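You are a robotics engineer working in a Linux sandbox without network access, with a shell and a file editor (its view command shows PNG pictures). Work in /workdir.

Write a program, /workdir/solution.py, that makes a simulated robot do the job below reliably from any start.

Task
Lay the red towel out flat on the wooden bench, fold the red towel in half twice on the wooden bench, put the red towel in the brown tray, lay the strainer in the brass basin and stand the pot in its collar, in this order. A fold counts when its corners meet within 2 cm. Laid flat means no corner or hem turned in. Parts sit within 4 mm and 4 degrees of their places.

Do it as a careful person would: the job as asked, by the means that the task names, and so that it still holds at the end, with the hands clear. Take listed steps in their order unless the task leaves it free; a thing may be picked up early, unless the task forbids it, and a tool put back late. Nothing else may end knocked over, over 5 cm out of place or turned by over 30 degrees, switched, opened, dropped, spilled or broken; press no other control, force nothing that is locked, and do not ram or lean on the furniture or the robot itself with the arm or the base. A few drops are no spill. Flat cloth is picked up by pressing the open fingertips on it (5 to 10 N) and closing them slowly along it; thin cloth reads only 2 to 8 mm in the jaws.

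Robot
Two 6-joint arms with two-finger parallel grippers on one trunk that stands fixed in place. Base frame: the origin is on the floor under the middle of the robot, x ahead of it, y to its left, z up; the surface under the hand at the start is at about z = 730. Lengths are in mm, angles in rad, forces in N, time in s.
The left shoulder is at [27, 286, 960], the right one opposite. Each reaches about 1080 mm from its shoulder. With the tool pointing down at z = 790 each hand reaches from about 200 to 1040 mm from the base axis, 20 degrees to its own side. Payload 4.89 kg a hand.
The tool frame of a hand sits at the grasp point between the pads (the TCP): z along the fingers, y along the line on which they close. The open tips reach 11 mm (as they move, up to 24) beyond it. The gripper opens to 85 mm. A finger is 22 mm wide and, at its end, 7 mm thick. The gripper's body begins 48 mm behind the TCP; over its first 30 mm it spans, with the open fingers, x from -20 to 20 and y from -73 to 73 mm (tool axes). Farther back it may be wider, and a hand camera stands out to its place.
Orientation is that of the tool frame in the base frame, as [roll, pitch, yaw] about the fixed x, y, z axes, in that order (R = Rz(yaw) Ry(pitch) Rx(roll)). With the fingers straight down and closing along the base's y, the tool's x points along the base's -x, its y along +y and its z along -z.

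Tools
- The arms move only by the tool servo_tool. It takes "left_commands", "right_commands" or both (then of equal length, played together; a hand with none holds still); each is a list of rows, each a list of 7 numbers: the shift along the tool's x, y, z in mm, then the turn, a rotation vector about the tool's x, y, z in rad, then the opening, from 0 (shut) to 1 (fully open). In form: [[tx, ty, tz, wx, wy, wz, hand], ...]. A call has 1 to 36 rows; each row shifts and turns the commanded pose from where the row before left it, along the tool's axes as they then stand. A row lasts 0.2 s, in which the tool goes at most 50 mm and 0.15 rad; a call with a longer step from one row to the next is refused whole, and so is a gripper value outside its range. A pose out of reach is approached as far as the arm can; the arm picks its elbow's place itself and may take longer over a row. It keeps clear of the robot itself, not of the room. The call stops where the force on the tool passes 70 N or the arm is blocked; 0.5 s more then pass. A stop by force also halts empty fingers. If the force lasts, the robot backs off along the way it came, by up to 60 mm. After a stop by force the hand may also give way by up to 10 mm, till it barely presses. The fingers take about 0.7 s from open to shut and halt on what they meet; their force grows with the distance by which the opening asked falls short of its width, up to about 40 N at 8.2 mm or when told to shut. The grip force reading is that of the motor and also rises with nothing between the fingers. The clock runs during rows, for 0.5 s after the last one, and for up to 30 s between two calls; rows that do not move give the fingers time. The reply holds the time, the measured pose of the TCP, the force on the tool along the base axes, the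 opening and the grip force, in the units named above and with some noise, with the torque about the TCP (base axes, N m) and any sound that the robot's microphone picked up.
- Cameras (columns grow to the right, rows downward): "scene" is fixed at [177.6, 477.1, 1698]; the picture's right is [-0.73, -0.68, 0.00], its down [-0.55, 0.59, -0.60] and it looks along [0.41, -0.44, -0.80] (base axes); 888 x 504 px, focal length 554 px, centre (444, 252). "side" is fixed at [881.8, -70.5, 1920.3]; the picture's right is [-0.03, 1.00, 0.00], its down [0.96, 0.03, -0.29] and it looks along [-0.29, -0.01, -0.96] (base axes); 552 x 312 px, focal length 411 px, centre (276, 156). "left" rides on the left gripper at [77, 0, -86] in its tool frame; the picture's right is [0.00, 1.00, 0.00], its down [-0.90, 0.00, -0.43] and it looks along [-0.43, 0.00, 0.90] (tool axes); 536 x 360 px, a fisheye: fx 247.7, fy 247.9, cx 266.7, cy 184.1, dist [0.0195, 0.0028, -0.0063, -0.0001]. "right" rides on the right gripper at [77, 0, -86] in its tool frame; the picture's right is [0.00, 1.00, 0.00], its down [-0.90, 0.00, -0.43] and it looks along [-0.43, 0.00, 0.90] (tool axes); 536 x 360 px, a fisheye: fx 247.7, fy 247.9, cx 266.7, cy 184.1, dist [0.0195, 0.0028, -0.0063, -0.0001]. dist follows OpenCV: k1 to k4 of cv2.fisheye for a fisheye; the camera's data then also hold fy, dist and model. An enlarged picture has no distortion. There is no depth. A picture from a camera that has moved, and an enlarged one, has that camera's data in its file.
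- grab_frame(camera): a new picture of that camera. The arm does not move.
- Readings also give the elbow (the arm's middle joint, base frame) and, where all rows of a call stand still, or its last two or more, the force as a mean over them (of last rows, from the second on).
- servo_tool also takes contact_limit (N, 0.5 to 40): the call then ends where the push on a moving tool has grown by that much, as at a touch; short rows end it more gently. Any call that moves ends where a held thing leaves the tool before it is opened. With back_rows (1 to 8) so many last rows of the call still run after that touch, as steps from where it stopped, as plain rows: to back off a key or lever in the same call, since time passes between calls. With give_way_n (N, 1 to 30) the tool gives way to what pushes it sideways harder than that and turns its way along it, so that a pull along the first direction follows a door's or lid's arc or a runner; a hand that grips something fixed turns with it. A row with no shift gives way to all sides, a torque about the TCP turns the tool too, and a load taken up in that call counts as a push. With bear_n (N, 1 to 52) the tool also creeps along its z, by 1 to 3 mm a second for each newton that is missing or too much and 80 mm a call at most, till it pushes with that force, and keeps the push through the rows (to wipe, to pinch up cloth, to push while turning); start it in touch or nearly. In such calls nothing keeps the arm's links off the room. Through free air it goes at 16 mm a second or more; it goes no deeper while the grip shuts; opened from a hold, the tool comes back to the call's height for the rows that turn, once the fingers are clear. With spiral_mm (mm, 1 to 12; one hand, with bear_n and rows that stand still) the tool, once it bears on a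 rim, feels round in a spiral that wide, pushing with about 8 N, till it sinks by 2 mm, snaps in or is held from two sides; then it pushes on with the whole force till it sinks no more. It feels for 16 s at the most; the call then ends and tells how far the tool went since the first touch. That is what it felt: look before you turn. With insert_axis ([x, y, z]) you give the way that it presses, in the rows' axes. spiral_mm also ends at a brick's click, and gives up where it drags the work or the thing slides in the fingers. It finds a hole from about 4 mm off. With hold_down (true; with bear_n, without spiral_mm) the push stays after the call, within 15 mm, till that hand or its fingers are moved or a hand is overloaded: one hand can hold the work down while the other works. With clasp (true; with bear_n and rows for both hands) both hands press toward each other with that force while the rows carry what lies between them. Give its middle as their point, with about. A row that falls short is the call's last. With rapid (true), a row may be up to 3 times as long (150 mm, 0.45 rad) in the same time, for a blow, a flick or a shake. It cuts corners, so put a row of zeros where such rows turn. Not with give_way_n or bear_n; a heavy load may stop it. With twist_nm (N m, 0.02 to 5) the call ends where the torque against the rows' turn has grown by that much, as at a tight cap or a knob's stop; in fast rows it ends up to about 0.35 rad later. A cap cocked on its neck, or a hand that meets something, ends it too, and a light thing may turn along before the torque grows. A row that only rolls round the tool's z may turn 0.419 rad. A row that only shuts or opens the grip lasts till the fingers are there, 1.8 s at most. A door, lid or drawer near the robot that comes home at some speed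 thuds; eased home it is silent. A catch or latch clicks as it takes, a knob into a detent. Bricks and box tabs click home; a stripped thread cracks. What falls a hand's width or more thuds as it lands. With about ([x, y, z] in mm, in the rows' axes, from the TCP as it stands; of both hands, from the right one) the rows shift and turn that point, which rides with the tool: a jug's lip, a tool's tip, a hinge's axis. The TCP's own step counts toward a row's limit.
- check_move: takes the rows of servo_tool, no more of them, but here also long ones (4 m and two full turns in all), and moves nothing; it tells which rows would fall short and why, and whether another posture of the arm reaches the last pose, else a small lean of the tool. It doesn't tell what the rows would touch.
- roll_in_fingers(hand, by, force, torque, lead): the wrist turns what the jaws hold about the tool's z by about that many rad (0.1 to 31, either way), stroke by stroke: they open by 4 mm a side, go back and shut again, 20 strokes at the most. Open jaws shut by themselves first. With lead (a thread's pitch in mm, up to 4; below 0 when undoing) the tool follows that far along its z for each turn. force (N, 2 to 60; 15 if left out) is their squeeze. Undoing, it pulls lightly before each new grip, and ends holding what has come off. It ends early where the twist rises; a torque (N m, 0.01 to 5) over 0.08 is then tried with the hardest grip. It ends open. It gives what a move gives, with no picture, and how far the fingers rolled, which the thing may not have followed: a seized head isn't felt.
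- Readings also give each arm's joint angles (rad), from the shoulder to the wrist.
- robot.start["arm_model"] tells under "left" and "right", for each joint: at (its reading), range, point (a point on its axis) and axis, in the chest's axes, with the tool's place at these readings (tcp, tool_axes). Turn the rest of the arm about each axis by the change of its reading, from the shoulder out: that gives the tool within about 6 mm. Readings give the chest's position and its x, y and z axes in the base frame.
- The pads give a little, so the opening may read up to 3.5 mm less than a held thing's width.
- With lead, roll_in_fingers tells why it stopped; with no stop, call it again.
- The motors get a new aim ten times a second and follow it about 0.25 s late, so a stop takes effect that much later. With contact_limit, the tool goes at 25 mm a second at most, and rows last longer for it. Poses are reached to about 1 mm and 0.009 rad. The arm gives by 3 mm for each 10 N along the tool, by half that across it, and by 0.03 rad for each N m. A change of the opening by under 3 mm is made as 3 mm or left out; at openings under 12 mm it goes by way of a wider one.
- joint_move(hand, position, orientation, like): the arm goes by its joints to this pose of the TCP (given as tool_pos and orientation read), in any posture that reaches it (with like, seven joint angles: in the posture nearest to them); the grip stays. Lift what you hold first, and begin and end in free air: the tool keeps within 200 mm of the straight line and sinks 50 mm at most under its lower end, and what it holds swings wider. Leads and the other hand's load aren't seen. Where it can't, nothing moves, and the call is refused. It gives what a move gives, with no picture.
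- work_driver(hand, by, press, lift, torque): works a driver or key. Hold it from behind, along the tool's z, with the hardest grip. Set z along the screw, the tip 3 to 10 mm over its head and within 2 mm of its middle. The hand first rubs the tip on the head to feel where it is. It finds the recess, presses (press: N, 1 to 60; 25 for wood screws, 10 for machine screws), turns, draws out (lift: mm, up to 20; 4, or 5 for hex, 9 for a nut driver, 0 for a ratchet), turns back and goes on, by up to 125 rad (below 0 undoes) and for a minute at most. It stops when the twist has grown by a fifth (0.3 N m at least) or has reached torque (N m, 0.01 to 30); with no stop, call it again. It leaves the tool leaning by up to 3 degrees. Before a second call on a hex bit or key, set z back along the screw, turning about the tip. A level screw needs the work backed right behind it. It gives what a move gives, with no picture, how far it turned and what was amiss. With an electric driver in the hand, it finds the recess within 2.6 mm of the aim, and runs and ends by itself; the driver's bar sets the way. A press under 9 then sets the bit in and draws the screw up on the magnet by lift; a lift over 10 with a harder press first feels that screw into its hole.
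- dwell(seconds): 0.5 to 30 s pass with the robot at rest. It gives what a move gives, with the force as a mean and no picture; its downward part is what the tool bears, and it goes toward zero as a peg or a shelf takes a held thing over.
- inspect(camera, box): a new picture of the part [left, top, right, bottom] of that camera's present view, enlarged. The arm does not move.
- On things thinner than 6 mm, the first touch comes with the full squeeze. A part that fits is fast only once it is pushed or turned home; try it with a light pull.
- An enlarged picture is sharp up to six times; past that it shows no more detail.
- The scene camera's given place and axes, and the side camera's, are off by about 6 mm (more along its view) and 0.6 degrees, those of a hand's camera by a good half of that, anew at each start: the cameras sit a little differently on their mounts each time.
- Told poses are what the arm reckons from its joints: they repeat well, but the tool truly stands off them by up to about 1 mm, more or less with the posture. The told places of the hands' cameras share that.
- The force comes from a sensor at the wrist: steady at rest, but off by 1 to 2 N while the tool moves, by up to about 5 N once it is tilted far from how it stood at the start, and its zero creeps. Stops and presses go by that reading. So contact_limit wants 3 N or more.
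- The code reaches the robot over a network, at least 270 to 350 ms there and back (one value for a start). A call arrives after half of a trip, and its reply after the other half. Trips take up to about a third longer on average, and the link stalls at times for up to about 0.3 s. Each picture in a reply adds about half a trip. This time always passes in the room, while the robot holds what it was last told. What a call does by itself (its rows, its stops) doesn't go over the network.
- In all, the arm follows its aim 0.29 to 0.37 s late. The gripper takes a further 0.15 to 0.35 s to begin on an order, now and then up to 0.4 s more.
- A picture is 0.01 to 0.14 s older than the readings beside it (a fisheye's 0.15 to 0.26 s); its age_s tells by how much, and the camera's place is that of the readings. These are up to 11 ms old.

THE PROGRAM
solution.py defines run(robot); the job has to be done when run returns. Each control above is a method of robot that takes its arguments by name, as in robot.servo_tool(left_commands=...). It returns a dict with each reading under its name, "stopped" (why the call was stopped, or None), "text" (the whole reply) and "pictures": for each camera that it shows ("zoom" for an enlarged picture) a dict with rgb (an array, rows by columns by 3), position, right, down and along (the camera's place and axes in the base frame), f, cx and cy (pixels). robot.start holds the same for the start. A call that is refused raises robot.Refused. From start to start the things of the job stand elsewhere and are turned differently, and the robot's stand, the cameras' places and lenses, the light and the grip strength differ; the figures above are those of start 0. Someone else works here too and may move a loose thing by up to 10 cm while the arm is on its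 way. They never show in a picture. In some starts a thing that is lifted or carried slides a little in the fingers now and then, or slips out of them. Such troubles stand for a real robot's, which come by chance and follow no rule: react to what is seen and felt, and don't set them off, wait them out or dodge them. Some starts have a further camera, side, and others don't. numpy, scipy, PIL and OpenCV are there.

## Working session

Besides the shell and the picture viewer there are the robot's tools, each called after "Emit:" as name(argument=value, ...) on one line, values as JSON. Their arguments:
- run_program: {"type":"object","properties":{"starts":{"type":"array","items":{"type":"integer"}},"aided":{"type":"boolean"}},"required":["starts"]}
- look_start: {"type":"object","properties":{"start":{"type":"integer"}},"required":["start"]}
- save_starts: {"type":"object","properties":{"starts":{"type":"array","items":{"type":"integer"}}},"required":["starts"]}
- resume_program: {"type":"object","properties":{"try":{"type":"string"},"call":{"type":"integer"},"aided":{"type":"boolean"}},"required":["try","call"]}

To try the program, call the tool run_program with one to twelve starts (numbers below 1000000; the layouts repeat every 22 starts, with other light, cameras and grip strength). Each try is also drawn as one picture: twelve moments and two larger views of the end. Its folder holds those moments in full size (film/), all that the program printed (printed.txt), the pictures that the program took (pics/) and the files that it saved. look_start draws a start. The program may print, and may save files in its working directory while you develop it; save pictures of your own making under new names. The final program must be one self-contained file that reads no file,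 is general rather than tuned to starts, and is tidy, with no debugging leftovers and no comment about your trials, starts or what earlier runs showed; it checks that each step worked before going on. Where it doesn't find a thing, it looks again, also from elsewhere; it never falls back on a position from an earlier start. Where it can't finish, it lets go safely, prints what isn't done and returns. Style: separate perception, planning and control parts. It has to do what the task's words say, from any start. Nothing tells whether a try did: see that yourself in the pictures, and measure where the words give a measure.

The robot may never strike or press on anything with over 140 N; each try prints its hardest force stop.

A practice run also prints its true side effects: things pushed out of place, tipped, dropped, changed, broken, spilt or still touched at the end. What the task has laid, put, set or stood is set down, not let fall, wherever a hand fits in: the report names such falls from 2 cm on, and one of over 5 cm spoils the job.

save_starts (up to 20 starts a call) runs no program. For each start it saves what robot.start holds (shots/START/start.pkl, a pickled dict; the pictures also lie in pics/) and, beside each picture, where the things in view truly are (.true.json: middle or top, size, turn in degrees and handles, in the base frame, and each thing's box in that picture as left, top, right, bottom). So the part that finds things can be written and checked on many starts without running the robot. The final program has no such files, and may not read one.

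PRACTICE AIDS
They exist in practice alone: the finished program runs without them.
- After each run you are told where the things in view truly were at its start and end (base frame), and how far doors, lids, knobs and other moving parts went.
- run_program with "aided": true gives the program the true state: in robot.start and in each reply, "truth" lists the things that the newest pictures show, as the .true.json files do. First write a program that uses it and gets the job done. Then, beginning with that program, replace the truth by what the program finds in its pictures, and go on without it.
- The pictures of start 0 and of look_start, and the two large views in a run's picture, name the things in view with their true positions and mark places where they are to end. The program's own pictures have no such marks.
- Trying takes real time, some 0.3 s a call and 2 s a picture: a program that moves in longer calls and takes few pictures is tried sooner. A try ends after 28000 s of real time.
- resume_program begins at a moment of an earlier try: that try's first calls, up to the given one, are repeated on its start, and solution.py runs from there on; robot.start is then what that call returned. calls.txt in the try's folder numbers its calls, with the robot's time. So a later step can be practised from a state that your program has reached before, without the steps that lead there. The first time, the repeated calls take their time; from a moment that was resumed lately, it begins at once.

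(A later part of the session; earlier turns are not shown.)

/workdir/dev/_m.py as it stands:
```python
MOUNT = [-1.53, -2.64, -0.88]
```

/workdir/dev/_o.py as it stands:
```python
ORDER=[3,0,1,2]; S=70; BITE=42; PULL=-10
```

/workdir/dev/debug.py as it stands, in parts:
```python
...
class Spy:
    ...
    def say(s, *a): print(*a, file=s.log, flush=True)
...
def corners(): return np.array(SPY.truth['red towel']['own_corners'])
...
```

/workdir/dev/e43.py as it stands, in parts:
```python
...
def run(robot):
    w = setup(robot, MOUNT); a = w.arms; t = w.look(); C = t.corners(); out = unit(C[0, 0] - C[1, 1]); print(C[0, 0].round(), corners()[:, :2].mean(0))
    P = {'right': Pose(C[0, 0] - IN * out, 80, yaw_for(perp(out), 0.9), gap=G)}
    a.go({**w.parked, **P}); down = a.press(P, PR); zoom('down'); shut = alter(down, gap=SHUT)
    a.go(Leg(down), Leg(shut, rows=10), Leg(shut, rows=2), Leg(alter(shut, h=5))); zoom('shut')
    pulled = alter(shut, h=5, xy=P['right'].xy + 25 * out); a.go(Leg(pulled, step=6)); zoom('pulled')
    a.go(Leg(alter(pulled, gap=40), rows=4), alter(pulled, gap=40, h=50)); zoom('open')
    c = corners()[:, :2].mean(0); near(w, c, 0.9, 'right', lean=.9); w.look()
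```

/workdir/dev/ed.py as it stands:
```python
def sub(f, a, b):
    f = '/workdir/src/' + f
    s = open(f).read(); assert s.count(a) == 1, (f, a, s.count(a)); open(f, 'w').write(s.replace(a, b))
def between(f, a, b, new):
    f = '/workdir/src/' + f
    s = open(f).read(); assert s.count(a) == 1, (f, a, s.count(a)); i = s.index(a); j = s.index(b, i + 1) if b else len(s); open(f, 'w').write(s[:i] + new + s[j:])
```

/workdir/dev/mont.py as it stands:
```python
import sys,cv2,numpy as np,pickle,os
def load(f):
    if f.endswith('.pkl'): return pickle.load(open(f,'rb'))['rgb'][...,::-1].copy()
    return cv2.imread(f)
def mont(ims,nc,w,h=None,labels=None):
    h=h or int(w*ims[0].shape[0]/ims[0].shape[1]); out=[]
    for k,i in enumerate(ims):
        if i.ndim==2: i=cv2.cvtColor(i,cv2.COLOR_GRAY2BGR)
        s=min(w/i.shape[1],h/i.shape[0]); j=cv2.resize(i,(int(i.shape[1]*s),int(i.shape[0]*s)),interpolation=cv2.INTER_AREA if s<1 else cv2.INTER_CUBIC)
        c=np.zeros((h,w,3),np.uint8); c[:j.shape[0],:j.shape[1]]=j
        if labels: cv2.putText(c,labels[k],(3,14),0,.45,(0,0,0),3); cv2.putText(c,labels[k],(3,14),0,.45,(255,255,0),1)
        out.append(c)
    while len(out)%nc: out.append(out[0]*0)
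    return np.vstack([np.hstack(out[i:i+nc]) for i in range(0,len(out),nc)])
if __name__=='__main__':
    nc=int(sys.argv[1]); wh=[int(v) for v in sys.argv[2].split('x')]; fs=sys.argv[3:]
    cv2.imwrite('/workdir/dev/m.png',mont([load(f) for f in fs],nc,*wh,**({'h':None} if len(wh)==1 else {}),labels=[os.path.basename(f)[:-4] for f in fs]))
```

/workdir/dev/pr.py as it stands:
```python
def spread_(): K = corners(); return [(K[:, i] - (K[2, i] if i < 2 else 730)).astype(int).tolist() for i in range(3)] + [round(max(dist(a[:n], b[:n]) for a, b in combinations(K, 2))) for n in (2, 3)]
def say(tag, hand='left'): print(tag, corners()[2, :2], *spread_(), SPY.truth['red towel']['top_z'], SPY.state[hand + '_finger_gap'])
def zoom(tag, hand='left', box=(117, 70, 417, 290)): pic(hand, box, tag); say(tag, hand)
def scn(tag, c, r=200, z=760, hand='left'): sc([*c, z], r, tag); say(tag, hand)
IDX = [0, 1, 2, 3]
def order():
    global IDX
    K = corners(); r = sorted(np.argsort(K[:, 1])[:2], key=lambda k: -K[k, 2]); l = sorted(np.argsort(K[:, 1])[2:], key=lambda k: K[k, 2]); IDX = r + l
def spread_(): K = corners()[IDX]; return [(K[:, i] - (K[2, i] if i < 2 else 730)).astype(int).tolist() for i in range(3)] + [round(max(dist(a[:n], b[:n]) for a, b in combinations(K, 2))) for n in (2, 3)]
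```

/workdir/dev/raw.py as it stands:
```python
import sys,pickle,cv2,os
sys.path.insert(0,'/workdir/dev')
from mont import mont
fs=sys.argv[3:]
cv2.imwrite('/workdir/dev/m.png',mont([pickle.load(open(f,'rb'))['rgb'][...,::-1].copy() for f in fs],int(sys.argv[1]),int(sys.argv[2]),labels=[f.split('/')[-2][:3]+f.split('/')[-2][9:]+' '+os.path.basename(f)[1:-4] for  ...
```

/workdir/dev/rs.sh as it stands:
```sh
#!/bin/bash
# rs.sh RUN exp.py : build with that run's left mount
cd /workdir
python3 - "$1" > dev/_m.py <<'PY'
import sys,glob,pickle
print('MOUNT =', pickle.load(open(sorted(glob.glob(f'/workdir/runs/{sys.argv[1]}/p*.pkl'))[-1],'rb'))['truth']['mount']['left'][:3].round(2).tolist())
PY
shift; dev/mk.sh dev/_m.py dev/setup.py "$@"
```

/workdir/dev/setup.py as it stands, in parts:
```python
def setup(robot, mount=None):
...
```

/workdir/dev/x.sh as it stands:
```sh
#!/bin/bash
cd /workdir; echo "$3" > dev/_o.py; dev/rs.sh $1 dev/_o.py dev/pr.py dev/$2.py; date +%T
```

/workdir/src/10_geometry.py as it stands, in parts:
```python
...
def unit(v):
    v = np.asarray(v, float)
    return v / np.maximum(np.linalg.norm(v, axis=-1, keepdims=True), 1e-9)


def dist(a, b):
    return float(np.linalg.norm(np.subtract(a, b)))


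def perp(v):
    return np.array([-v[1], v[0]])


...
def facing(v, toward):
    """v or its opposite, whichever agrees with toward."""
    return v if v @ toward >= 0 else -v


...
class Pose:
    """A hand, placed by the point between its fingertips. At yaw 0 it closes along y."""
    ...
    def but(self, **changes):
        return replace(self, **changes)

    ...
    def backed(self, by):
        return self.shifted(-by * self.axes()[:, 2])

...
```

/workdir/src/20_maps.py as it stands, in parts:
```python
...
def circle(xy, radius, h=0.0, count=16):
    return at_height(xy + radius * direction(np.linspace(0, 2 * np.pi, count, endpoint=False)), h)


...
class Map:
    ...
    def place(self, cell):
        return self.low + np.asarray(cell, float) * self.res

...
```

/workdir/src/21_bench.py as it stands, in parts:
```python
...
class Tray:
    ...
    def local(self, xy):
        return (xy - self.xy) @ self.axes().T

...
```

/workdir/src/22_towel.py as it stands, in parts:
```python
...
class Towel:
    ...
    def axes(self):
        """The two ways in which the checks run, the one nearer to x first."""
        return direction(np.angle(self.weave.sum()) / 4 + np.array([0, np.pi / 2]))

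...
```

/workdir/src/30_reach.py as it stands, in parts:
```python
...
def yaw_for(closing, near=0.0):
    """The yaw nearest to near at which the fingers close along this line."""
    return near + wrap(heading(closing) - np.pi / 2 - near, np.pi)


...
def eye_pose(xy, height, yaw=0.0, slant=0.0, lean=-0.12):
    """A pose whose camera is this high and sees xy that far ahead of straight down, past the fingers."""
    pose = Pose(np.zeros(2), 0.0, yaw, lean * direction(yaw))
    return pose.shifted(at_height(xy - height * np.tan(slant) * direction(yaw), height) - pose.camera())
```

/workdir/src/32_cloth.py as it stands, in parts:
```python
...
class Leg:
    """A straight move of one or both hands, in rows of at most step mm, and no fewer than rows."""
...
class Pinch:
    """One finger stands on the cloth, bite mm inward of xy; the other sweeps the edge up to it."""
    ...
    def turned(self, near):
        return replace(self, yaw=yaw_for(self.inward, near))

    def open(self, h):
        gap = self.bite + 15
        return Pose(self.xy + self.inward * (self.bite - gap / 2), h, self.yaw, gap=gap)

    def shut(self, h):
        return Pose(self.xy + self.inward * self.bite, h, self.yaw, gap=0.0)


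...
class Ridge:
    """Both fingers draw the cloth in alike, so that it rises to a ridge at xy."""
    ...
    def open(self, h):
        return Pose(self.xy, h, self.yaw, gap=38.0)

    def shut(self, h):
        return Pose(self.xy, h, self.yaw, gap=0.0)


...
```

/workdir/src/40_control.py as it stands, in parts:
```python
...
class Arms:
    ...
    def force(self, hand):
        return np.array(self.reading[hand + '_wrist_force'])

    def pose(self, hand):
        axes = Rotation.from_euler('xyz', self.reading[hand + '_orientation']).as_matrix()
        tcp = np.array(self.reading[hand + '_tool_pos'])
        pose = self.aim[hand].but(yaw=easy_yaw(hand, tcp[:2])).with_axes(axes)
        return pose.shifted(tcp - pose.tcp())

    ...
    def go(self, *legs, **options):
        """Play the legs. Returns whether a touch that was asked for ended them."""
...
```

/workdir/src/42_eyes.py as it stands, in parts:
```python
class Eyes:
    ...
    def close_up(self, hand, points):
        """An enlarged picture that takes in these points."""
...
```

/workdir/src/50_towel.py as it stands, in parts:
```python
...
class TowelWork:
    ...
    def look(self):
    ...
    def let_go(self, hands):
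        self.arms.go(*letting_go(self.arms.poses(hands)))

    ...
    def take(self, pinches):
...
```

View /workdir/dev/m.png

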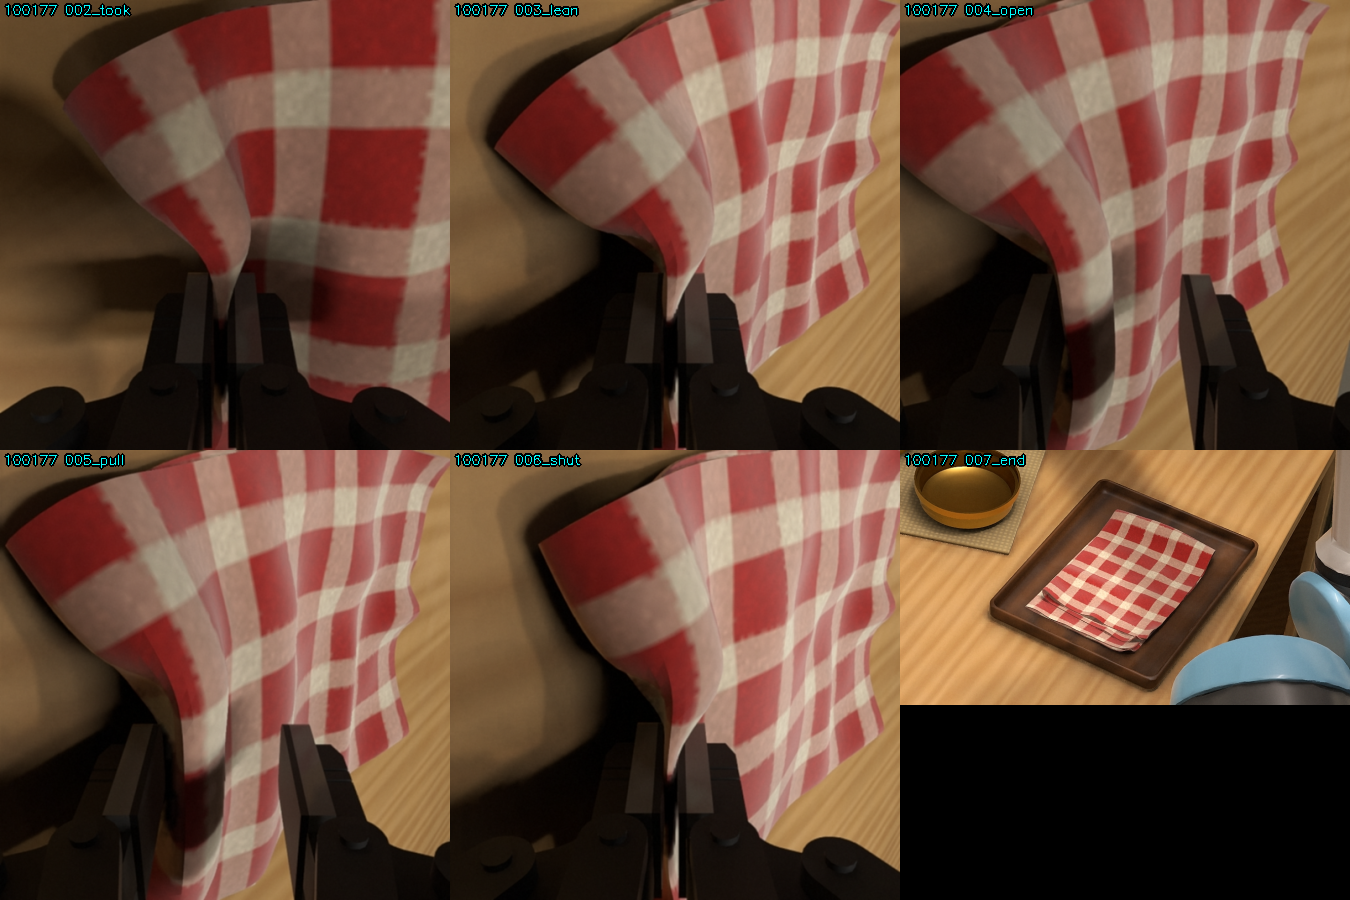

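```bash
cd /workdir; cat > dev/e63.py <<'E'
def run(robot):
    global IDX; IDX = ORDER
    w = setup(robot, MOUNT); w.last_seen = corners()[:, :2].mean(0) + [75, -100]; t = w.look(); say('start')
    a = w.arms; H = 'right'; a.go(w.parked)
    for (x, y), (dx, dy), h, gap in VARS:
        p = Pose(corners()[IDX[1], :2] + [x, y], 60, 0., gap=gap)
        a.go({H: p}, Leg({H: p.but(h=20)}), Leg({H: p.but(h=h)}, step=6)); f = a.force(H); real = a.pose; a.pose = lambda hand: a.aim[hand]
        q = p.but(xy=p.xy + [dx, dy], h=h); a.go(Leg({H: q}, step=4), {H: q}, {H: q.but(h=80)}); a.pose = real
        scn(f'{x},{y}_{dx},{dy}_{h}', p.xy, 130, hand=H); print('   F', f[2])
E
dev/x.sh 097_start177 e63 "ORDER=[3,0,1,2]; VARS=[((75,-40),(0,15),7,0),((75,-40),(0,-15),5,0),((75,-40),(0,15),2.5,0),((75,-40),(0,-15),0,0),((130,-40),(0,15),5,0),((25,-25),(0,-15),5,0),((25,-25),(15,0),5,0),((25,-25),(-15,0),2,0)]"
```

```text
13:19:51
```

Emit:
resume_program(try="097_start177", call=94, aided=true)

```text
start 177: the program ran to its end; ended at 370 s after 30 calls; force stops 0; side effects: none; picture: runs/101_start177/film.png
truly, at the start (base frame, mm): red towel middle [614.0, 175.0, 750.0], its own corners [[720.0, 119.0, 731.0], [576.0, 183.0, 731.0], [566.0, 117.0, 733.0], [693.0, 232.0, 731.0]], 21% lying open; wooden bench top [728.0, -270.0, 730.0], turned 90.0 degrees; towel tray top [455.0, -458.0, 735.0], turned -96.0 degrees; brass basin middle [698.0, -500.0, 755.0], turned -78.0 degrees; brass strainer middle [823.0, -710.0, 744.0], turned -58.0 degrees; brass water pot middle [838.0, -556.0, 783.0], turned -78.0 degrees; brown tray middle [455.0, -458.0, 741.0], turned -96.0 degrees
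truly, at the end (base frame, mm): red towel middle [415.0, -34.0, 734.0], its own corners [[342.0, 52.0, 740.0], [355.0, 69.0, 739.0], [358.0, 71.0, 740.0], [354.0, 58.0, 747.0]], 27% lying open; wooden bench top [728.0, -270.0, 730.0], turned 90.0 degrees; towel tray top [455.0, -457.0, 735.0], turned -96.0 degrees; brass basin middle [698.0, -500.0, 755.0], turned -78.0 degrees; brass strainer middle [823.0, -710.0, 744.0], turned -58.0 degrees; brass water pot middle [838.0, -556.0, 783.0], turned -78.0 degrees
start [358.  59.] [-3, -5, 0, 3] [-10, -9, 0, 2] [16, 20, 10, 10] 14 17 750.0 85.1
75,-40_0,15_7 [357.  72.] [-3, -4, 0, 3] [-11, -9, 0, 2] [16, 20, 10, 10] 14 16 750.0 0.0
   F 1.4
75,-40_0,-15_5 [358.  71.] [0, -1, 0, 3] [-14, -12, 0, 1] [16, 20, 10, 10] 15 17 752.0 0.0
   F -0.4
75,-40_0,15_2.5 [357.  84.] [0, -2, 0, 3] [-13, -12, 0, 2] [16, 20, 10, 10] 15 18 752.0 0.0
   F 3.0
75,-40_0,-15_0 [358.  71.] [-2, -3, 0, 3] [-13, -11, 0, 1] [16, 20, 10, 10] 15 17 752.0 0.0
   F 8.7
130,-40_0,15_5 [358.  71.] [-4, -7, 0, 3] [-11, -10, 0, 1] [15, 19, 10, 10] 15 17 749.0 0.0
   F -0.7
25,-25_0,-15_5 [357.  69.] [0, -12, 0, 3] [-13, -18, 0, 1] [17, 11, 10, 10] 24 24 750.0 0.0
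   F 0.4
25,-25_15,0_5 [373.  71.] [-1, -14, 0, 3] [-12, -17, 0, 1] [17, 11, 9, 10] 25 25 749.0 0.0
   F 0.4
25,-25_-15,0_2 [358.  71.] [-1, -13, 0, 3] [-11, -17, 0, 2] [17, 10, 9, 10] 25 25 749.0 0.0
   F 9.0
```

```bash
cd /workdir; cat > dev/e64.py <<'E'
def run(robot):
    global IDX; IDX = ORDER
    w = setup(robot, MOUNT); w.last_seen = corners()[:, :2].mean(0) + [75, -100]; t = w.look(); say('start')
    a = w.arms; H = 'right'; C = t.corners(); inward = facing(perp(unit(C[1, 0] - C[0, 0])), np.array([0, 1.])); sp = C[0, 0] + S * unit(C[1, 0] - C[0, 0])
    tail = C[0, 1] + S * unit(C[1, 1] - C[0, 1]) - BACK * inward
    pin = Pinch(sp, inward, BITE).turned(0); w.take({H: pin}); say('took', H); tr = w.scene.tray; ax, up = tr.axes()
    R = pin.shut(14).but(lean=.7 * inward); L = Pose(tail, 8, pin.yaw, -.7 * inward, 0.); span = dist(R.xy, L.xy); print('span', span)
    a.go({H: R, 'left': L.backed(120)}, Leg({'left': L.but(h=30)}, 30), Leg({'left': L}, 6)); scn('both', t.middle, 200, hand=H); print(a.force('left'))
    def P(y, h, lean=.7, hl=8, slack=0): return {H: Pose(tr.place([S - 75, y]), h, tr.yaw, lean * up, 0.0), 'left': Pose(tr.place([S - 75, y + span - slack]), hl, tr.yaw, -.7 * up, 0.)}
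    a.go(Leg(P(215, 42, slack=5), 15), Leg(P(100, 42, slack=5), 15)); scn('rim', tr.place([0, 140]), 200, hand=H)
    a.go(Leg(P(60, 36, slack=5), 15), Leg(P(55, HF + 4, slack=10), 8)); scn('down', tr.place([0, 140]), 200, hand=H); print(a.force(H))
    a.go({'left': a.pose('left').but(h=60)}, {'left': w.parked['left']}); say('off', H)
    a.go(Leg({H: P(-105 + BITE, HF, .2)[H]}, 12)); scn('in', tr.xy, 200, hand=H); print(a.force(H))
    w.let_go([H]); a.go(w.parked); scn('end', tr.xy, 160, hand=H)
E
dev/x.sh 097_start177 e64 "ORDER=[3,0,1,2]; S=70; BITE=36; BACK=38; HF=9"
```

```text
13:22:41
```

Emit:
resume_program(try="097_start177", call=94, aided=true)

```text
start 177: the program ran to its end; ended at 361 s after 20 calls; force stops 0; side effects: none; picture: runs/102_start177/film.png
truly, at the start (base frame, mm): red towel middle [614.0, 175.0, 750.0], its own corners [[720.0, 119.0, 731.0], [576.0, 183.0, 731.0], [566.0, 117.0, 733.0], [693.0, 232.0, 731.0]], 21% lying open; wooden bench top [728.0, -270.0, 730.0], turned 90.0 degrees; towel tray top [455.0, -458.0, 735.0], turned -96.0 degrees; brass basin middle [698.0, -500.0, 755.0], turned -78.0 degrees; brass strainer middle [823.0, -710.0, 744.0], turned -58.0 degrees; brass water pot middle [838.0, -556.0, 783.0], turned -78.0 degrees; brown tray middle [455.0, -458.0, 741.0], turned -96.0 degrees
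truly, at the end (base frame, mm): red towel middle [455.0, -447.0, 740.0], its own corners [[393.0, -357.0, 745.0], [412.0, -331.0, 750.0], [415.0, -333.0, 748.0], [410.0, -354.0, 752.0]], 26% lying open; wooden bench top [728.0, -270.0, 730.0], turned 90.0 degrees; towel tray top [455.0, -457.0, 735.0], turned -96.0 degrees; brass basin middle [698.0, -500.0, 755.0], turned -78.0 degrees; brass strainer middle [823.0, -710.0, 744.0], turned -58.0 degrees; brass water pot middle [838.0, -556.0, 783.0], turned -78.0 degrees; reed mat middle [762.0, -572.0, 732.0], turned -78.0 degrees; brown tray middle [455.0, -457.0, 741.0], turned -96.0 degrees
start [358.  59.] [-3, -5, 0, 3] [-10, -9, 0, 2] [16, 20, 10, 10] 14 17 750.0 85.1
took [357.  56.] [-3, -5, 0, 3] [-11, -9, 0, 1] [16, 20, 9, 10] 13 16 762.0 5.3
span 126.54697495971806
both [357.  56.] [-3, -5, 0, 3] [-11, -9, 0, 1] [16, 19, 9, 10] 13 16 764.0 3.1
[ 0.4 -0.3  0.3]
rim [ 427. -174.] [-3, -16, 0, 3] [-17, -19, 0, 1] [17, 13, 11, 12] 28 28 790.0 3.1
down [ 426. -220.] [-5, -18, 0, 3] [-17, -19, 0, 1] [17, 10, 11, 11] 29 29 761.0 3.1
[ 0.6 -0.5 -1.1]
off [ 425. -220.] [-4, -17, 0, 3] [-17, -19, 0, 1] [17, 11, 11, 11] 28 28 761.0 3.1
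in [ 415. -333.] [-2, -19, 0, 3] [-23, -26, 0, -2] [22, 14, 20, 18] 33 33 763.0 3.1
[-0.2  2.   2.1]
end [ 415. -333.] [-2, -19, 0, 3] [-23, -26, 0, -2] [22, 15, 20, 18] 33 33 762.0 85.1
```

```bash
cd /workdir; python3 dev/raw.py 3 450 $(ls runs/102_start177/p*.pkl | tail -n +2); tail -5 runs/102_start177/log.txt | cut -c1-250
```

```text
  [98] t=354.7 r [442.7, -530.0, 34.0] F[-0.2, 2.0, 2.1] g3.1 
pic 5 in [[393, -357, 744], [412, -331, 750], [415, -333, 748], [410, -354, 752]] 0.25 763.0
  [107] t=357.9 r [440.8, -543.9, 102.6] F[0.1, 0.0, -1.5] g24.4 
  [109] t=360.2 l [519.8, 509.9, 260.4] F[0.8, -0.2, -0.1] g85.1 r [598.7, -679.4, 291.0] F[-0.5, 0.9, -0.6] g85.1 
pic 6 end [[393, -357, 745], [412, -331, 750], [415, -333, 748], [410, -354, 752]] 0.26 762.0
```

View /workdir/dev/m.png

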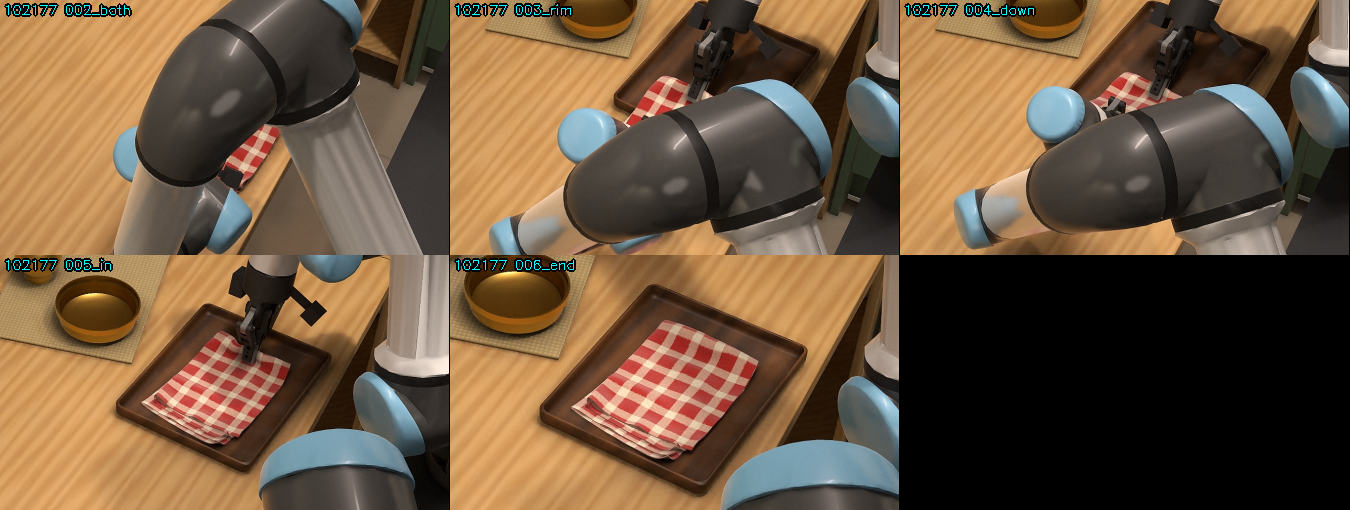

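```bash
cd /workdir; python3 - <<'E'
exec(open('dev/ed.py').read())
f='dev/e64.py'; s=open(f).read()
s=s.replace("L = Pose(tail, 8,","L = Pose(tail, HL,").replace("hl=8","hl=HL").replace("Leg(P(55, HF + 4, slack=10), 8))","Leg(P(55, HF, .25, slack=10), 8))").replace("print(a.force('left'))","print(a.force('left')); a.pose = lambda hand: a.aim[hand]")
s=s.replace("scn('both', t.middle, 200, hand=H)","zoom('both')").replace("scn('rim', tr.place([0, 140]), 200, hand=H)","zoom('rim')").replace("scn('down', tr.place([0, 140]), 200, hand=H)","zoom('down')")
open(f,'w').write(s)
E
dev/x.sh 097_start177 e64 "ORDER=[3,0,1,2]; S=70; BITE=36; BACK=38; HF=7.5; HL=4.5"
```

```text
13:25:12
```

Emit:
resume_program(try="097_start177", call=94, aided=true)

```text
start 177: the program ran to its end; ended at 362 s after 20 calls; force stops 0; side effects: none; picture: runs/103_start177/film.png
truly, at the start (base frame, mm): red towel middle [614.0, 175.0, 750.0], its own corners [[720.0, 119.0, 731.0], [576.0, 183.0, 731.0], [566.0, 117.0, 733.0], [693.0, 232.0, 731.0]], 21% lying open; wooden bench top [728.0, -270.0, 730.0], turned 90.0 degrees; towel tray top [455.0, -458.0, 735.0], turned -96.0 degrees; brass basin middle [698.0, -500.0, 755.0], turned -78.0 degrees; brass strainer middle [823.0, -710.0, 744.0], turned -58.0 degrees; brass water pot middle [838.0, -556.0, 783.0], turned -78.0 degrees; brown tray middle [455.0, -458.0, 741.0], turned -96.0 degrees
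truly, at the end (base frame, mm): red towel middle [446.0, -443.0, 739.0], its own corners [[377.0, -361.0, 745.0], [391.0, -332.0, 749.0], [393.0, -330.0, 750.0], [392.0, -355.0, 752.0]], 27% lying open; wooden bench top [728.0, -270.0, 730.0], turned 90.0 degrees; towel tray top [454.0, -472.0, 735.0], turned -96.0 degrees; brass basin middle [698.0, -500.0, 755.0], turned -78.0 degrees; brass strainer middle [823.0, -710.0, 744.0], turned -58.0 degrees; brass water pot middle [838.0, -556.0, 783.0], turned -78.0 degrees; reed mat middle [762.0, -572.0, 732.0], turned -78.0 degrees; brown tray middle [454.0, -472.0, 741.0], turned -96.0 degrees
start [358.  59.] [-3, -5, 0, 3] [-10, -9, 0, 2] [16, 20, 10, 10] 14 17 750.0 85.1
took [357.  58.] [-4, -5, 0, 2] [-11, -9, 0, 2] [16, 20, 9, 10] 14 16 764.0 4.5
span 126.30189089014732
both [358.  59.] [-4, -6, 0, 3] [-10, -9, 0, 2] [16, 20, 10, 10] 14 17 763.0 0.0
[-0.4  0.4  3. ]
rim [ 412. -185.] [-5, -12, 0, 3] [-12, -14, 0, 1] [16, 16, 10, 10] 21 22 791.0 0.0
down [ 408. -234.] [-6, -12, 0, 3] [-10, -12, 0, 1] [14, 13, 8, 9] 20 20 763.0 0.0
[0.5 3.1 3.6]
off [ 407. -233.] [-6, -12, 0, 3] [-10, -13, 0, 1] [14, 14, 8, 8] 21 21 765.0 3.6
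in [ 393. -330.] [1, -14, 0, 2] [-23, -29, 0, 2] [22, 15, 19, 20] 35 35 764.0 3.9
[0.2 2.1 2.7]
end [ 393. -330.] [1, -14, 0, 2] [-23, -29, 0, 2] [22, 15, 19, 20] 35 35 756.0 84.8
```

```bash
cd /workdir; python3 dev/raw.py 3 450 $(ls runs/103_start177/p*.pkl | tail -n +2)
```

```text
(no output)
```

View /workdir/dev/m.png

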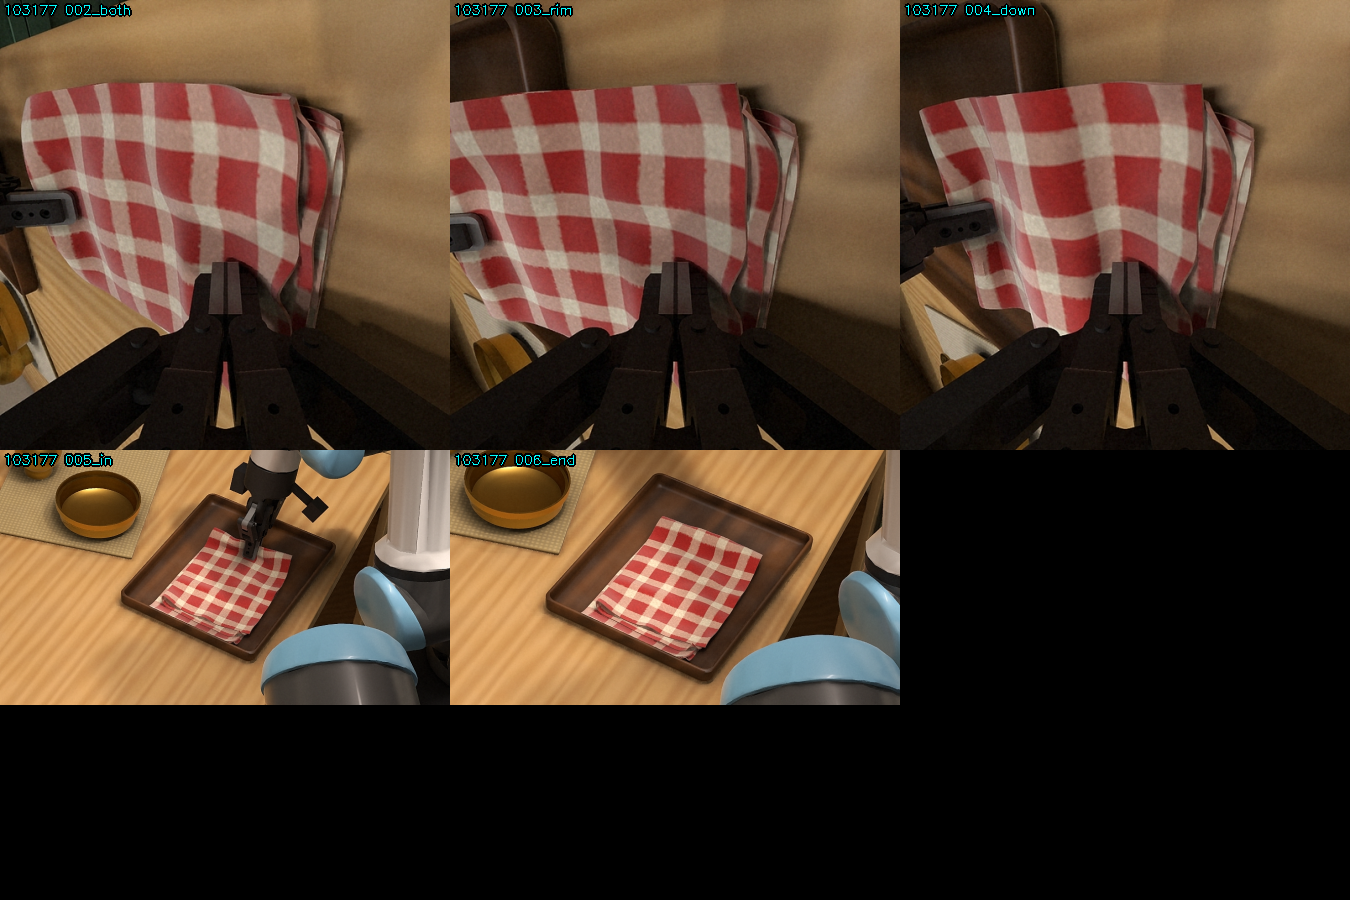

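```bash
cd /workdir; cat > dev/e65.py <<'E'
def run(robot):
    global IDX; IDX = ORDER
    w = setup(robot, MOUNT); w.last_seen = corners()[:, :2].mean(0) + [75, -100]; t = w.look(); say('start')
    a = w.arms; H = 'right'; C = t.corners(); along = unit(C[1, 0] - C[0, 0]); inward = facing(perp(along), np.array([0, 1.])); sp = C[0, 0] + S * along
    Ridge.open = lambda self, h: Pose(self.xy, h, self.yaw, gap=GAP); w.misses = MISS
    BOX = (167, 105, 367, 255); pin = Ridge(sp + BITE * inward, yaw_for(inward) + TURN); w.take({H: pin}); zoom('took', H, BOX)
    tr = w.scene.tray; ax, up = tr.axes()
    def P(y, h, lean=LEAN): return {H: Pose(tr.place([S - 75, y]), h, tr.yaw + TURN, lean * up, 0.0)}
    a.go(Leg({H: pin.shut(20)}, step=10), Leg(P(220, 44), step=15)); zoom('rim', H, BOX)
    a.go(Leg(P(80, 44), step=15)); scn('over', tr.place([0, 100]), 160, hand=H)
    a.go(Leg(P(-10, 42), step=15), Leg(P(-100 + BITE, 40), step=15), Leg(P(-116 + BITE, 15, 0), step=10)); scn('in', tr.xy, 160, hand=H)
    w.let_go([H]); a.go(w.parked); scn('end', tr.xy, 160, hand=H)
E
dev/x.sh 097_start177 e65 "ORDER=[3,0,1,2]; S=70; BITE=45; GAP=44; TURN=0; LEAN=.3; MISS=0"
```

```text
13:28:33
```

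Emit:
resume_program(try="097_start177", call=94, aided=true)

```text
start 177: the program ran to its end; ended at 354 s after 18 calls; force stops 0; side effects: none; picture: runs/104_start177/film.png
truly, at the start (base frame, mm): red towel middle [614.0, 175.0, 750.0], its own corners [[720.0, 119.0, 731.0], [576.0, 183.0, 731.0], [566.0, 117.0, 733.0], [693.0, 232.0, 731.0]], 21% lying open; wooden bench top [728.0, -270.0, 730.0], turned 90.0 degrees; towel tray top [455.0, -458.0, 735.0], turned -96.0 degrees; brass basin middle [698.0, -500.0, 755.0], turned -78.0 degrees; brass strainer middle [823.0, -710.0, 744.0], turned -58.0 degrees; brass water pot middle [838.0, -556.0, 783.0], turned -78.0 degrees; brown tray middle [455.0, -458.0, 741.0], turned -96.0 degrees
truly, at the end (base frame, mm): red towel middle [449.0, -437.0, 741.0], its own corners [[379.0, -393.0, 743.0], [396.0, -305.0, 770.0], [400.0, -301.0, 773.0], [404.0, -382.0, 749.0]], 30% lying open; wooden bench top [728.0, -270.0, 730.0], turned 90.0 degrees; towel tray top [455.0, -457.0, 735.0], turned -96.0 degrees; brass basin middle [698.0, -500.0, 755.0], turned -78.0 degrees; brass strainer middle [823.0, -710.0, 744.0], turned -58.0 degrees; brass water pot middle [838.0, -556.0, 783.0], turned -78.0 degrees; reed mat middle [762.0, -572.0, 732.0], turned -78.0 degrees; brown tray middle [455.0, -457.0, 741.0], turned -96.0 degrees
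start [358.  59.] [-3, -5, 0, 3] [-10, -9, 0, 2] [16, 20, 10, 10] 14 17 750.0 85.1
took [360.  54.] [2, -20, 0, 3] [-16, -28, 0, 2] [18, 11, 12, 12] 38 38 767.0 3.6
rim [375. -43.] [28, 9, 0, 2] [-68, -86, 0, 5] [14, 12, 14, 15] 91 91 792.0 3.1
over [ 406. -151.] [11, -12, 0, 3] [-84, -97, 0, 5] [14, 9, 14, 16] 103 103 803.0 3.1
in [ 400. -301.] [7, -19, 0, 3] [-77, -90, 0, 4] [19, 11, 40, 43] 97 102 775.0 3.6
end [ 400. -301.] [8, -17, 0, 4] [-77, -88, 0, 4] [19, 13, 40, 43] 94 99 773.0 84.8
```

```bash
cd /workdir; python3 dev/raw.py 3 450 $(ls runs/104_start177/p*.pkl | tail -n +2)
```

```text
(no output)
```

View /workdir/dev/m.png

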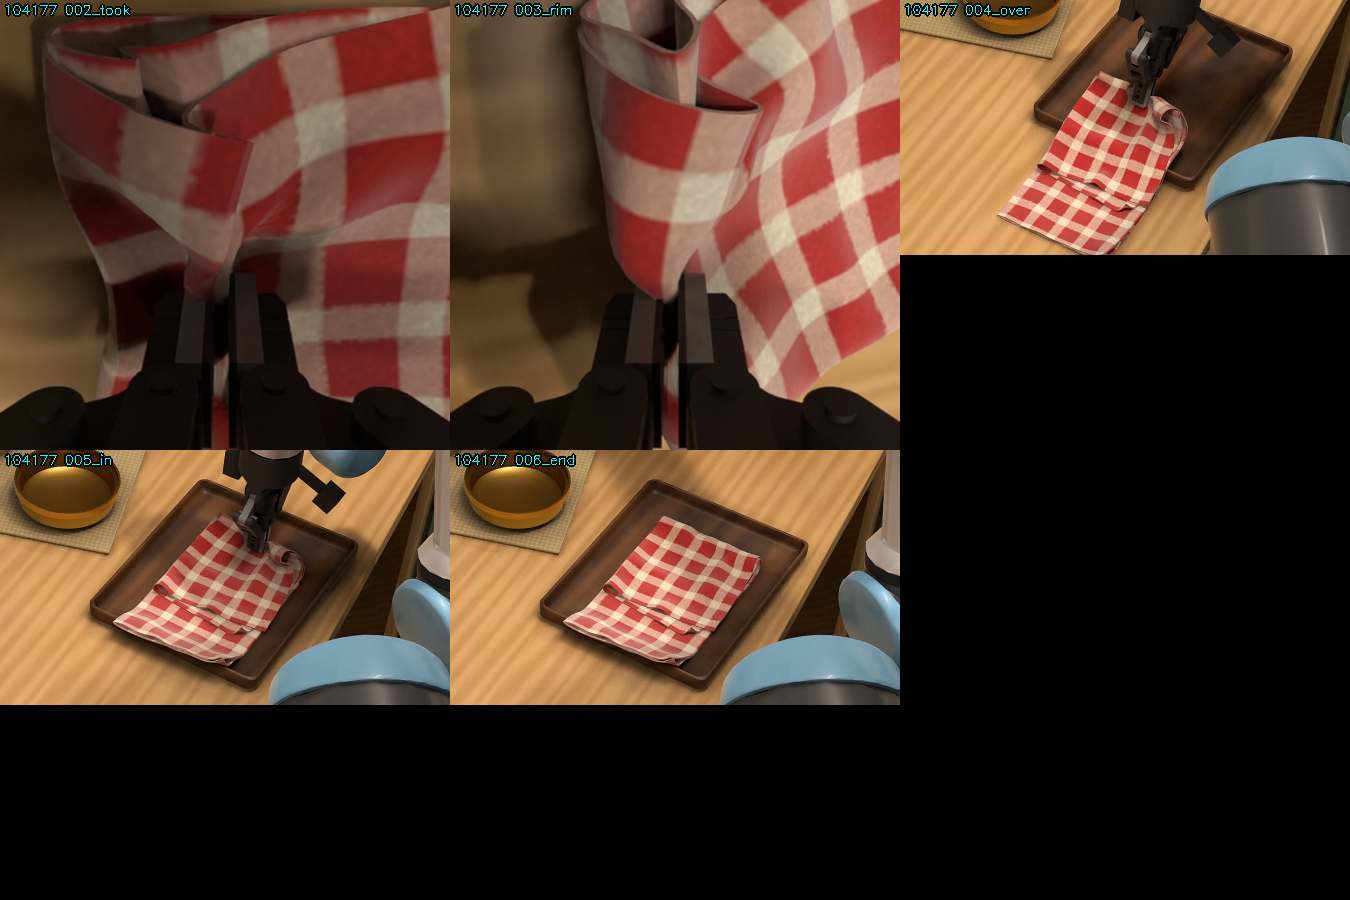

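```bash
cd /workdir; cat > dev/e66.py <<'E'
def run(robot):
    global IDX; IDX = ORDER
    w = setup(robot, MOUNT); w.last_seen = corners()[:, :2].mean(0) + [75, -100]; t = w.look(); say('start')
    a = w.arms; H = 'right'; C = t.corners(); inward = facing(perp(unit(C[1, 0] - C[0, 0])), np.array([0, 1.])); sp = C[0, 0] + S * unit(C[1, 0] - C[0, 0])
    tail = C[0, 1] + S * unit(C[1, 1] - C[0, 1]) - BACK * inward; BOX = (147, 90, 387, 270)
    pin = Pinch(sp, inward, BITE).turned(0); w.take({H: pin}); say('took', H); tr = w.scene.tray; ax, up = tr.axes()
    R = pin.shut(14).but(lean=.7 * inward); L = Pose(tail, HL, pin.yaw, -.7 * inward, 0.); span = dist(R.xy, L.xy)
    a.go({H: R, 'left': L.backed(120)}, Leg({'left': L.but(h=30)}, 30), Leg({'left': L}, 6)); print(a.force('left')); a.pose = lambda hand: a.aim[hand]
    def J(y, h, g=0., lean=.95): return {H: Pose(tr.place([S - 75, y + g / 2 * np.cos(lean)]), h + g / 2 * np.sin(lean), tr.yaw, lean * up, g)}
    def P(y, h): return {**J(y, h), 'left': Pose(tr.place([S - 75, y + span - 4]), HL, tr.yaw, -.7 * up, 0.)}
    a.go(Leg(P(215, 42), 15), Leg(P(Y + 10, 42), 15), Leg(P(Y, 32), 8)); zoom('rim', H, BOX)
    a.go(Leg(J(Y, 32, G), rows=5), Leg(J(Y - 25, 24, G), 5), Leg(J(75, 11.5, G), 8)); zoom('back', H, BOX)
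    a.go(Leg(J(121, 11.5, G), 10), Leg(J(128, 21, G), 5)); zoom('under', H, BOX)
    a.go(Leg(J(131, 28), rows=6), Leg(J(131, 28), rows=2)); zoom('shut', H, BOX)
    a.go({'left': a.pose('left').but(h=60)}, {'left': w.parked['left']}); say('off', H)
    a.go(Leg(J(80, 36), 15), Leg(J(-10, 36, 0, .6), 15), Leg(J(-70, 36, 0, .4), 15), Leg(J(-88, 15, 0, .4), 10)); say('in', H)
    w.let_go([H]); a.go(w.parked); scn('end', tr.xy, 160, hand=H)
E
dev/x.sh 097_start177 e66 "ORDER=[3,0,1,2]; S=70; BITE=34; BACK=42; HL=4; Y=125; G=40"
```

```text
13:31:38
```

Emit:
resume_program(try="097_start177", call=94, aided=true)

```text
start 177: the program ran to its end; ended at 370 s after 22 calls; force stops 0; side effects: none; picture: runs/105_start177/film.png
truly, at the start (base frame, mm): red towel middle [614.0, 175.0, 750.0], its own corners [[720.0, 119.0, 731.0], [576.0, 183.0, 731.0], [566.0, 117.0, 733.0], [693.0, 232.0, 731.0]], 21% lying open; wooden bench top [728.0, -270.0, 730.0], turned 90.0 degrees; towel tray top [455.0, -458.0, 735.0], turned -96.0 degrees; brass basin middle [698.0, -500.0, 755.0], turned -78.0 degrees; brass strainer middle [823.0, -710.0, 744.0], turned -58.0 degrees; brass water pot middle [838.0, -556.0, 783.0], turned -78.0 degrees; brown tray middle [455.0, -458.0, 741.0], turned -96.0 degrees
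truly, at the end (base frame, mm): red towel middle [441.0, -466.0, 740.0], its own corners [[367.0, -390.0, 743.0], [398.0, -343.0, 753.0], [388.0, -361.0, 747.0], [385.0, -383.0, 751.0]], 27% lying open; wooden bench top [728.0, -270.0, 730.0], turned 90.0 degrees; towel tray top [455.0, -458.0, 735.0], turned -96.0 degrees; brass basin middle [698.0, -500.0, 755.0], turned -78.0 degrees; brass strainer middle [823.0, -710.0, 744.0], turned -58.0 degrees; brass water pot middle [838.0, -556.0, 783.0], turned -78.0 degrees; reed mat middle [762.0, -572.0, 732.0], turned -78.0 degrees; brown tray middle [455.0, -458.0, 741.0], turned -96.0 degrees
start [358.  59.] [-3, -5, 0, 3] [-10, -9, 0, 2] [16, 20, 10, 10] 14 17 750.0 85.1
took [358.  57.] [-4, -6, 0, 3] [-11, -9, 0, 1] [16, 19, 9, 10] 14 16 760.0 4.8
[-0.5  0.2  4.3]
rim [ 416. -158.] [-4, -12, 0, 3] [-10, -12, 0, 1] [16, 16, 10, 10] 20 21 783.0 3.1
back [ 416. -158.] [-4, -12, 0, 3] [-10, -12, 0, 1] [16, 16, 10, 10] 20 21 762.0 40.3
under [ 416. -158.] [-4, -12, 0, 3] [-10, -12, 0, 1] [16, 16, 10, 10] 20 21 774.0 40.3
shut [ 416. -158.] [-4, -12, 0, 3] [-10, -12, 0, 1] [16, 16, 10, 10] 20 21 773.0 5.6
off [ 416. -157.] [-5, -13, 0, 3] [-11, -13, 0, 1] [16, 17, 10, 10] 21 22 773.0 5.6
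in [ 388. -361.] [-14, -32, 0, -11] [-39, -47, 0, -18] [21, 13, 23, 17] 57 58 766.0 4.5
end [ 388. -361.] [-13, -31, 0, -10] [-40, -47, 0, -18] [21, 13, 23, 17] 56 57 760.0 85.1
```

```bash
cd /workdir; python3 dev/raw.py 3 450 $(ls runs/105_start177/p*.pkl | tail -n +2)
```

```text
(no output)
```

View /workdir/dev/m.png

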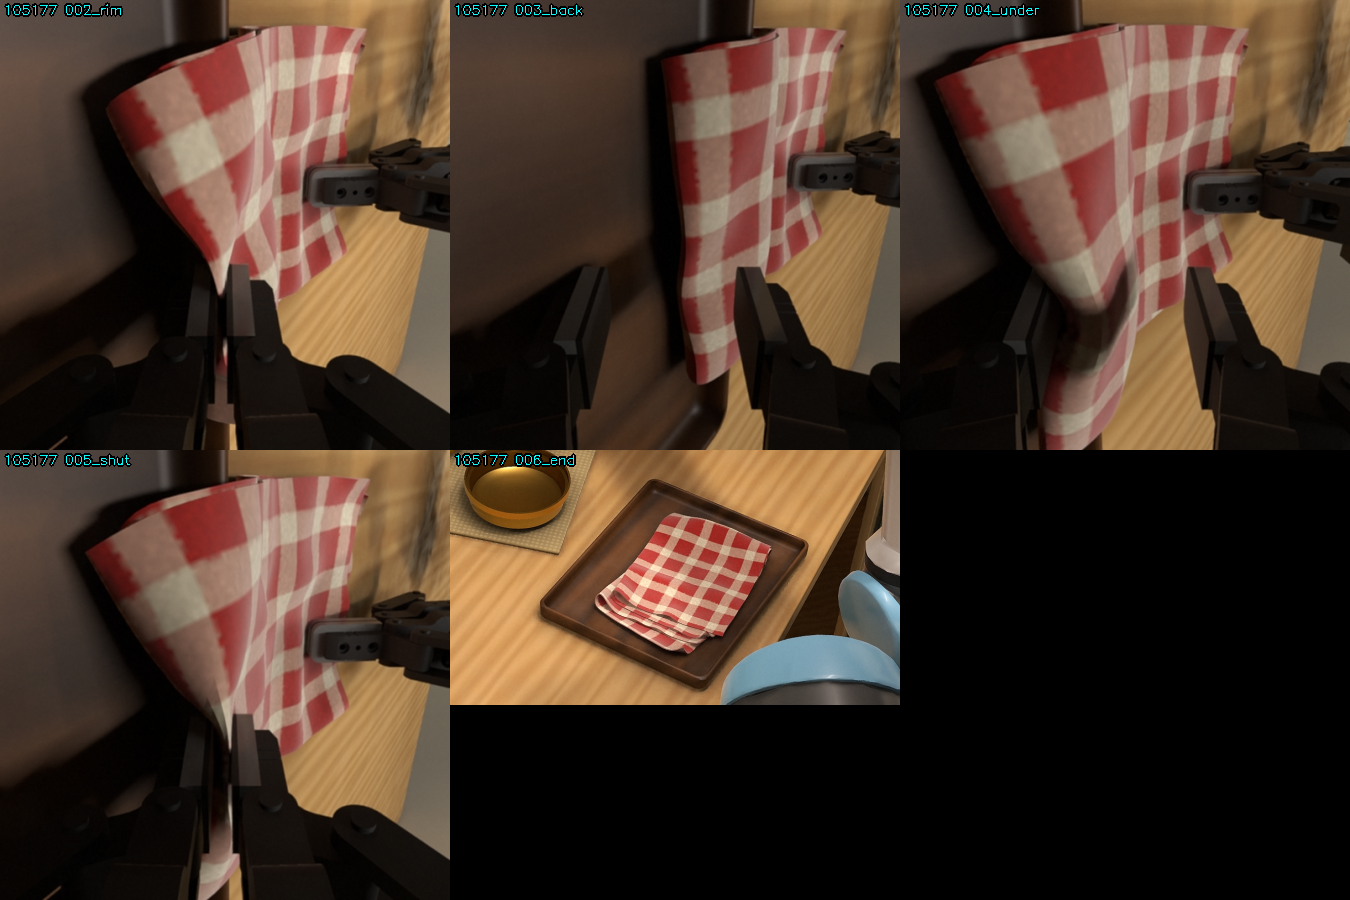

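```bash
cd /workdir; cat > dev/e67.py <<'E'
def run(robot):
    global IDX; IDX = ORDER
    w = setup(robot, MOUNT); w.last_seen = corners()[:, :2].mean(0) + [75, -100]; t = w.look(); say('start')
    a = w.arms; H = 'right'; C = t.corners(); along = unit(C[1, 0] - C[0, 0]); inward = facing(perp(along), np.array([0, 1.])); sp = C[0, 0] + S * along
    pin = Pinch(sp, inward, BITE).turned(0); w.take({H: pin}); say('took', H)
    tr = w.scene.tray; ax, up = tr.axes()
    def P(y, h, lean=.9): return {H: Pose(tr.place([S - 75, y]), h, tr.yaw, lean * up, 0.0)}
    a.go(Leg({H: pin.shut(20)}, step=10), Leg(P(220, 44), step=20), Leg(P(80, 42), step=20), Leg(P(-116 + BITE, 40, .6), step=20), Leg(P(-116 + BITE, HH), step=20))
    v = eye_pose(tr.place([-30, 130]), 260, -np.pi / 2, .25, 0.); a.go({'left': v})
    def see(tag): SPY.tag = tag; w.eyes.close_up('left', circle(tr.place([0, 60]), 130)); say(tag, H); print('   ', tr.local(corners()[IDX, :2])[:, 1].round())
    see('in')
    for d in PUSH: a.go(Leg(P(-116 + BITE + d, HH), step=6)); see(f'push{d}')
    w.let_go([H]); see('free'); a.go(w.parked); scn('end', tr.xy, 160, hand=H)
E
dev/x.sh 097_start177 e67 "ORDER=[3,0,1,2]; S=70; BITE=36; HH=22; PUSH=[25,45,60]"
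```

```text
13:35:31
```

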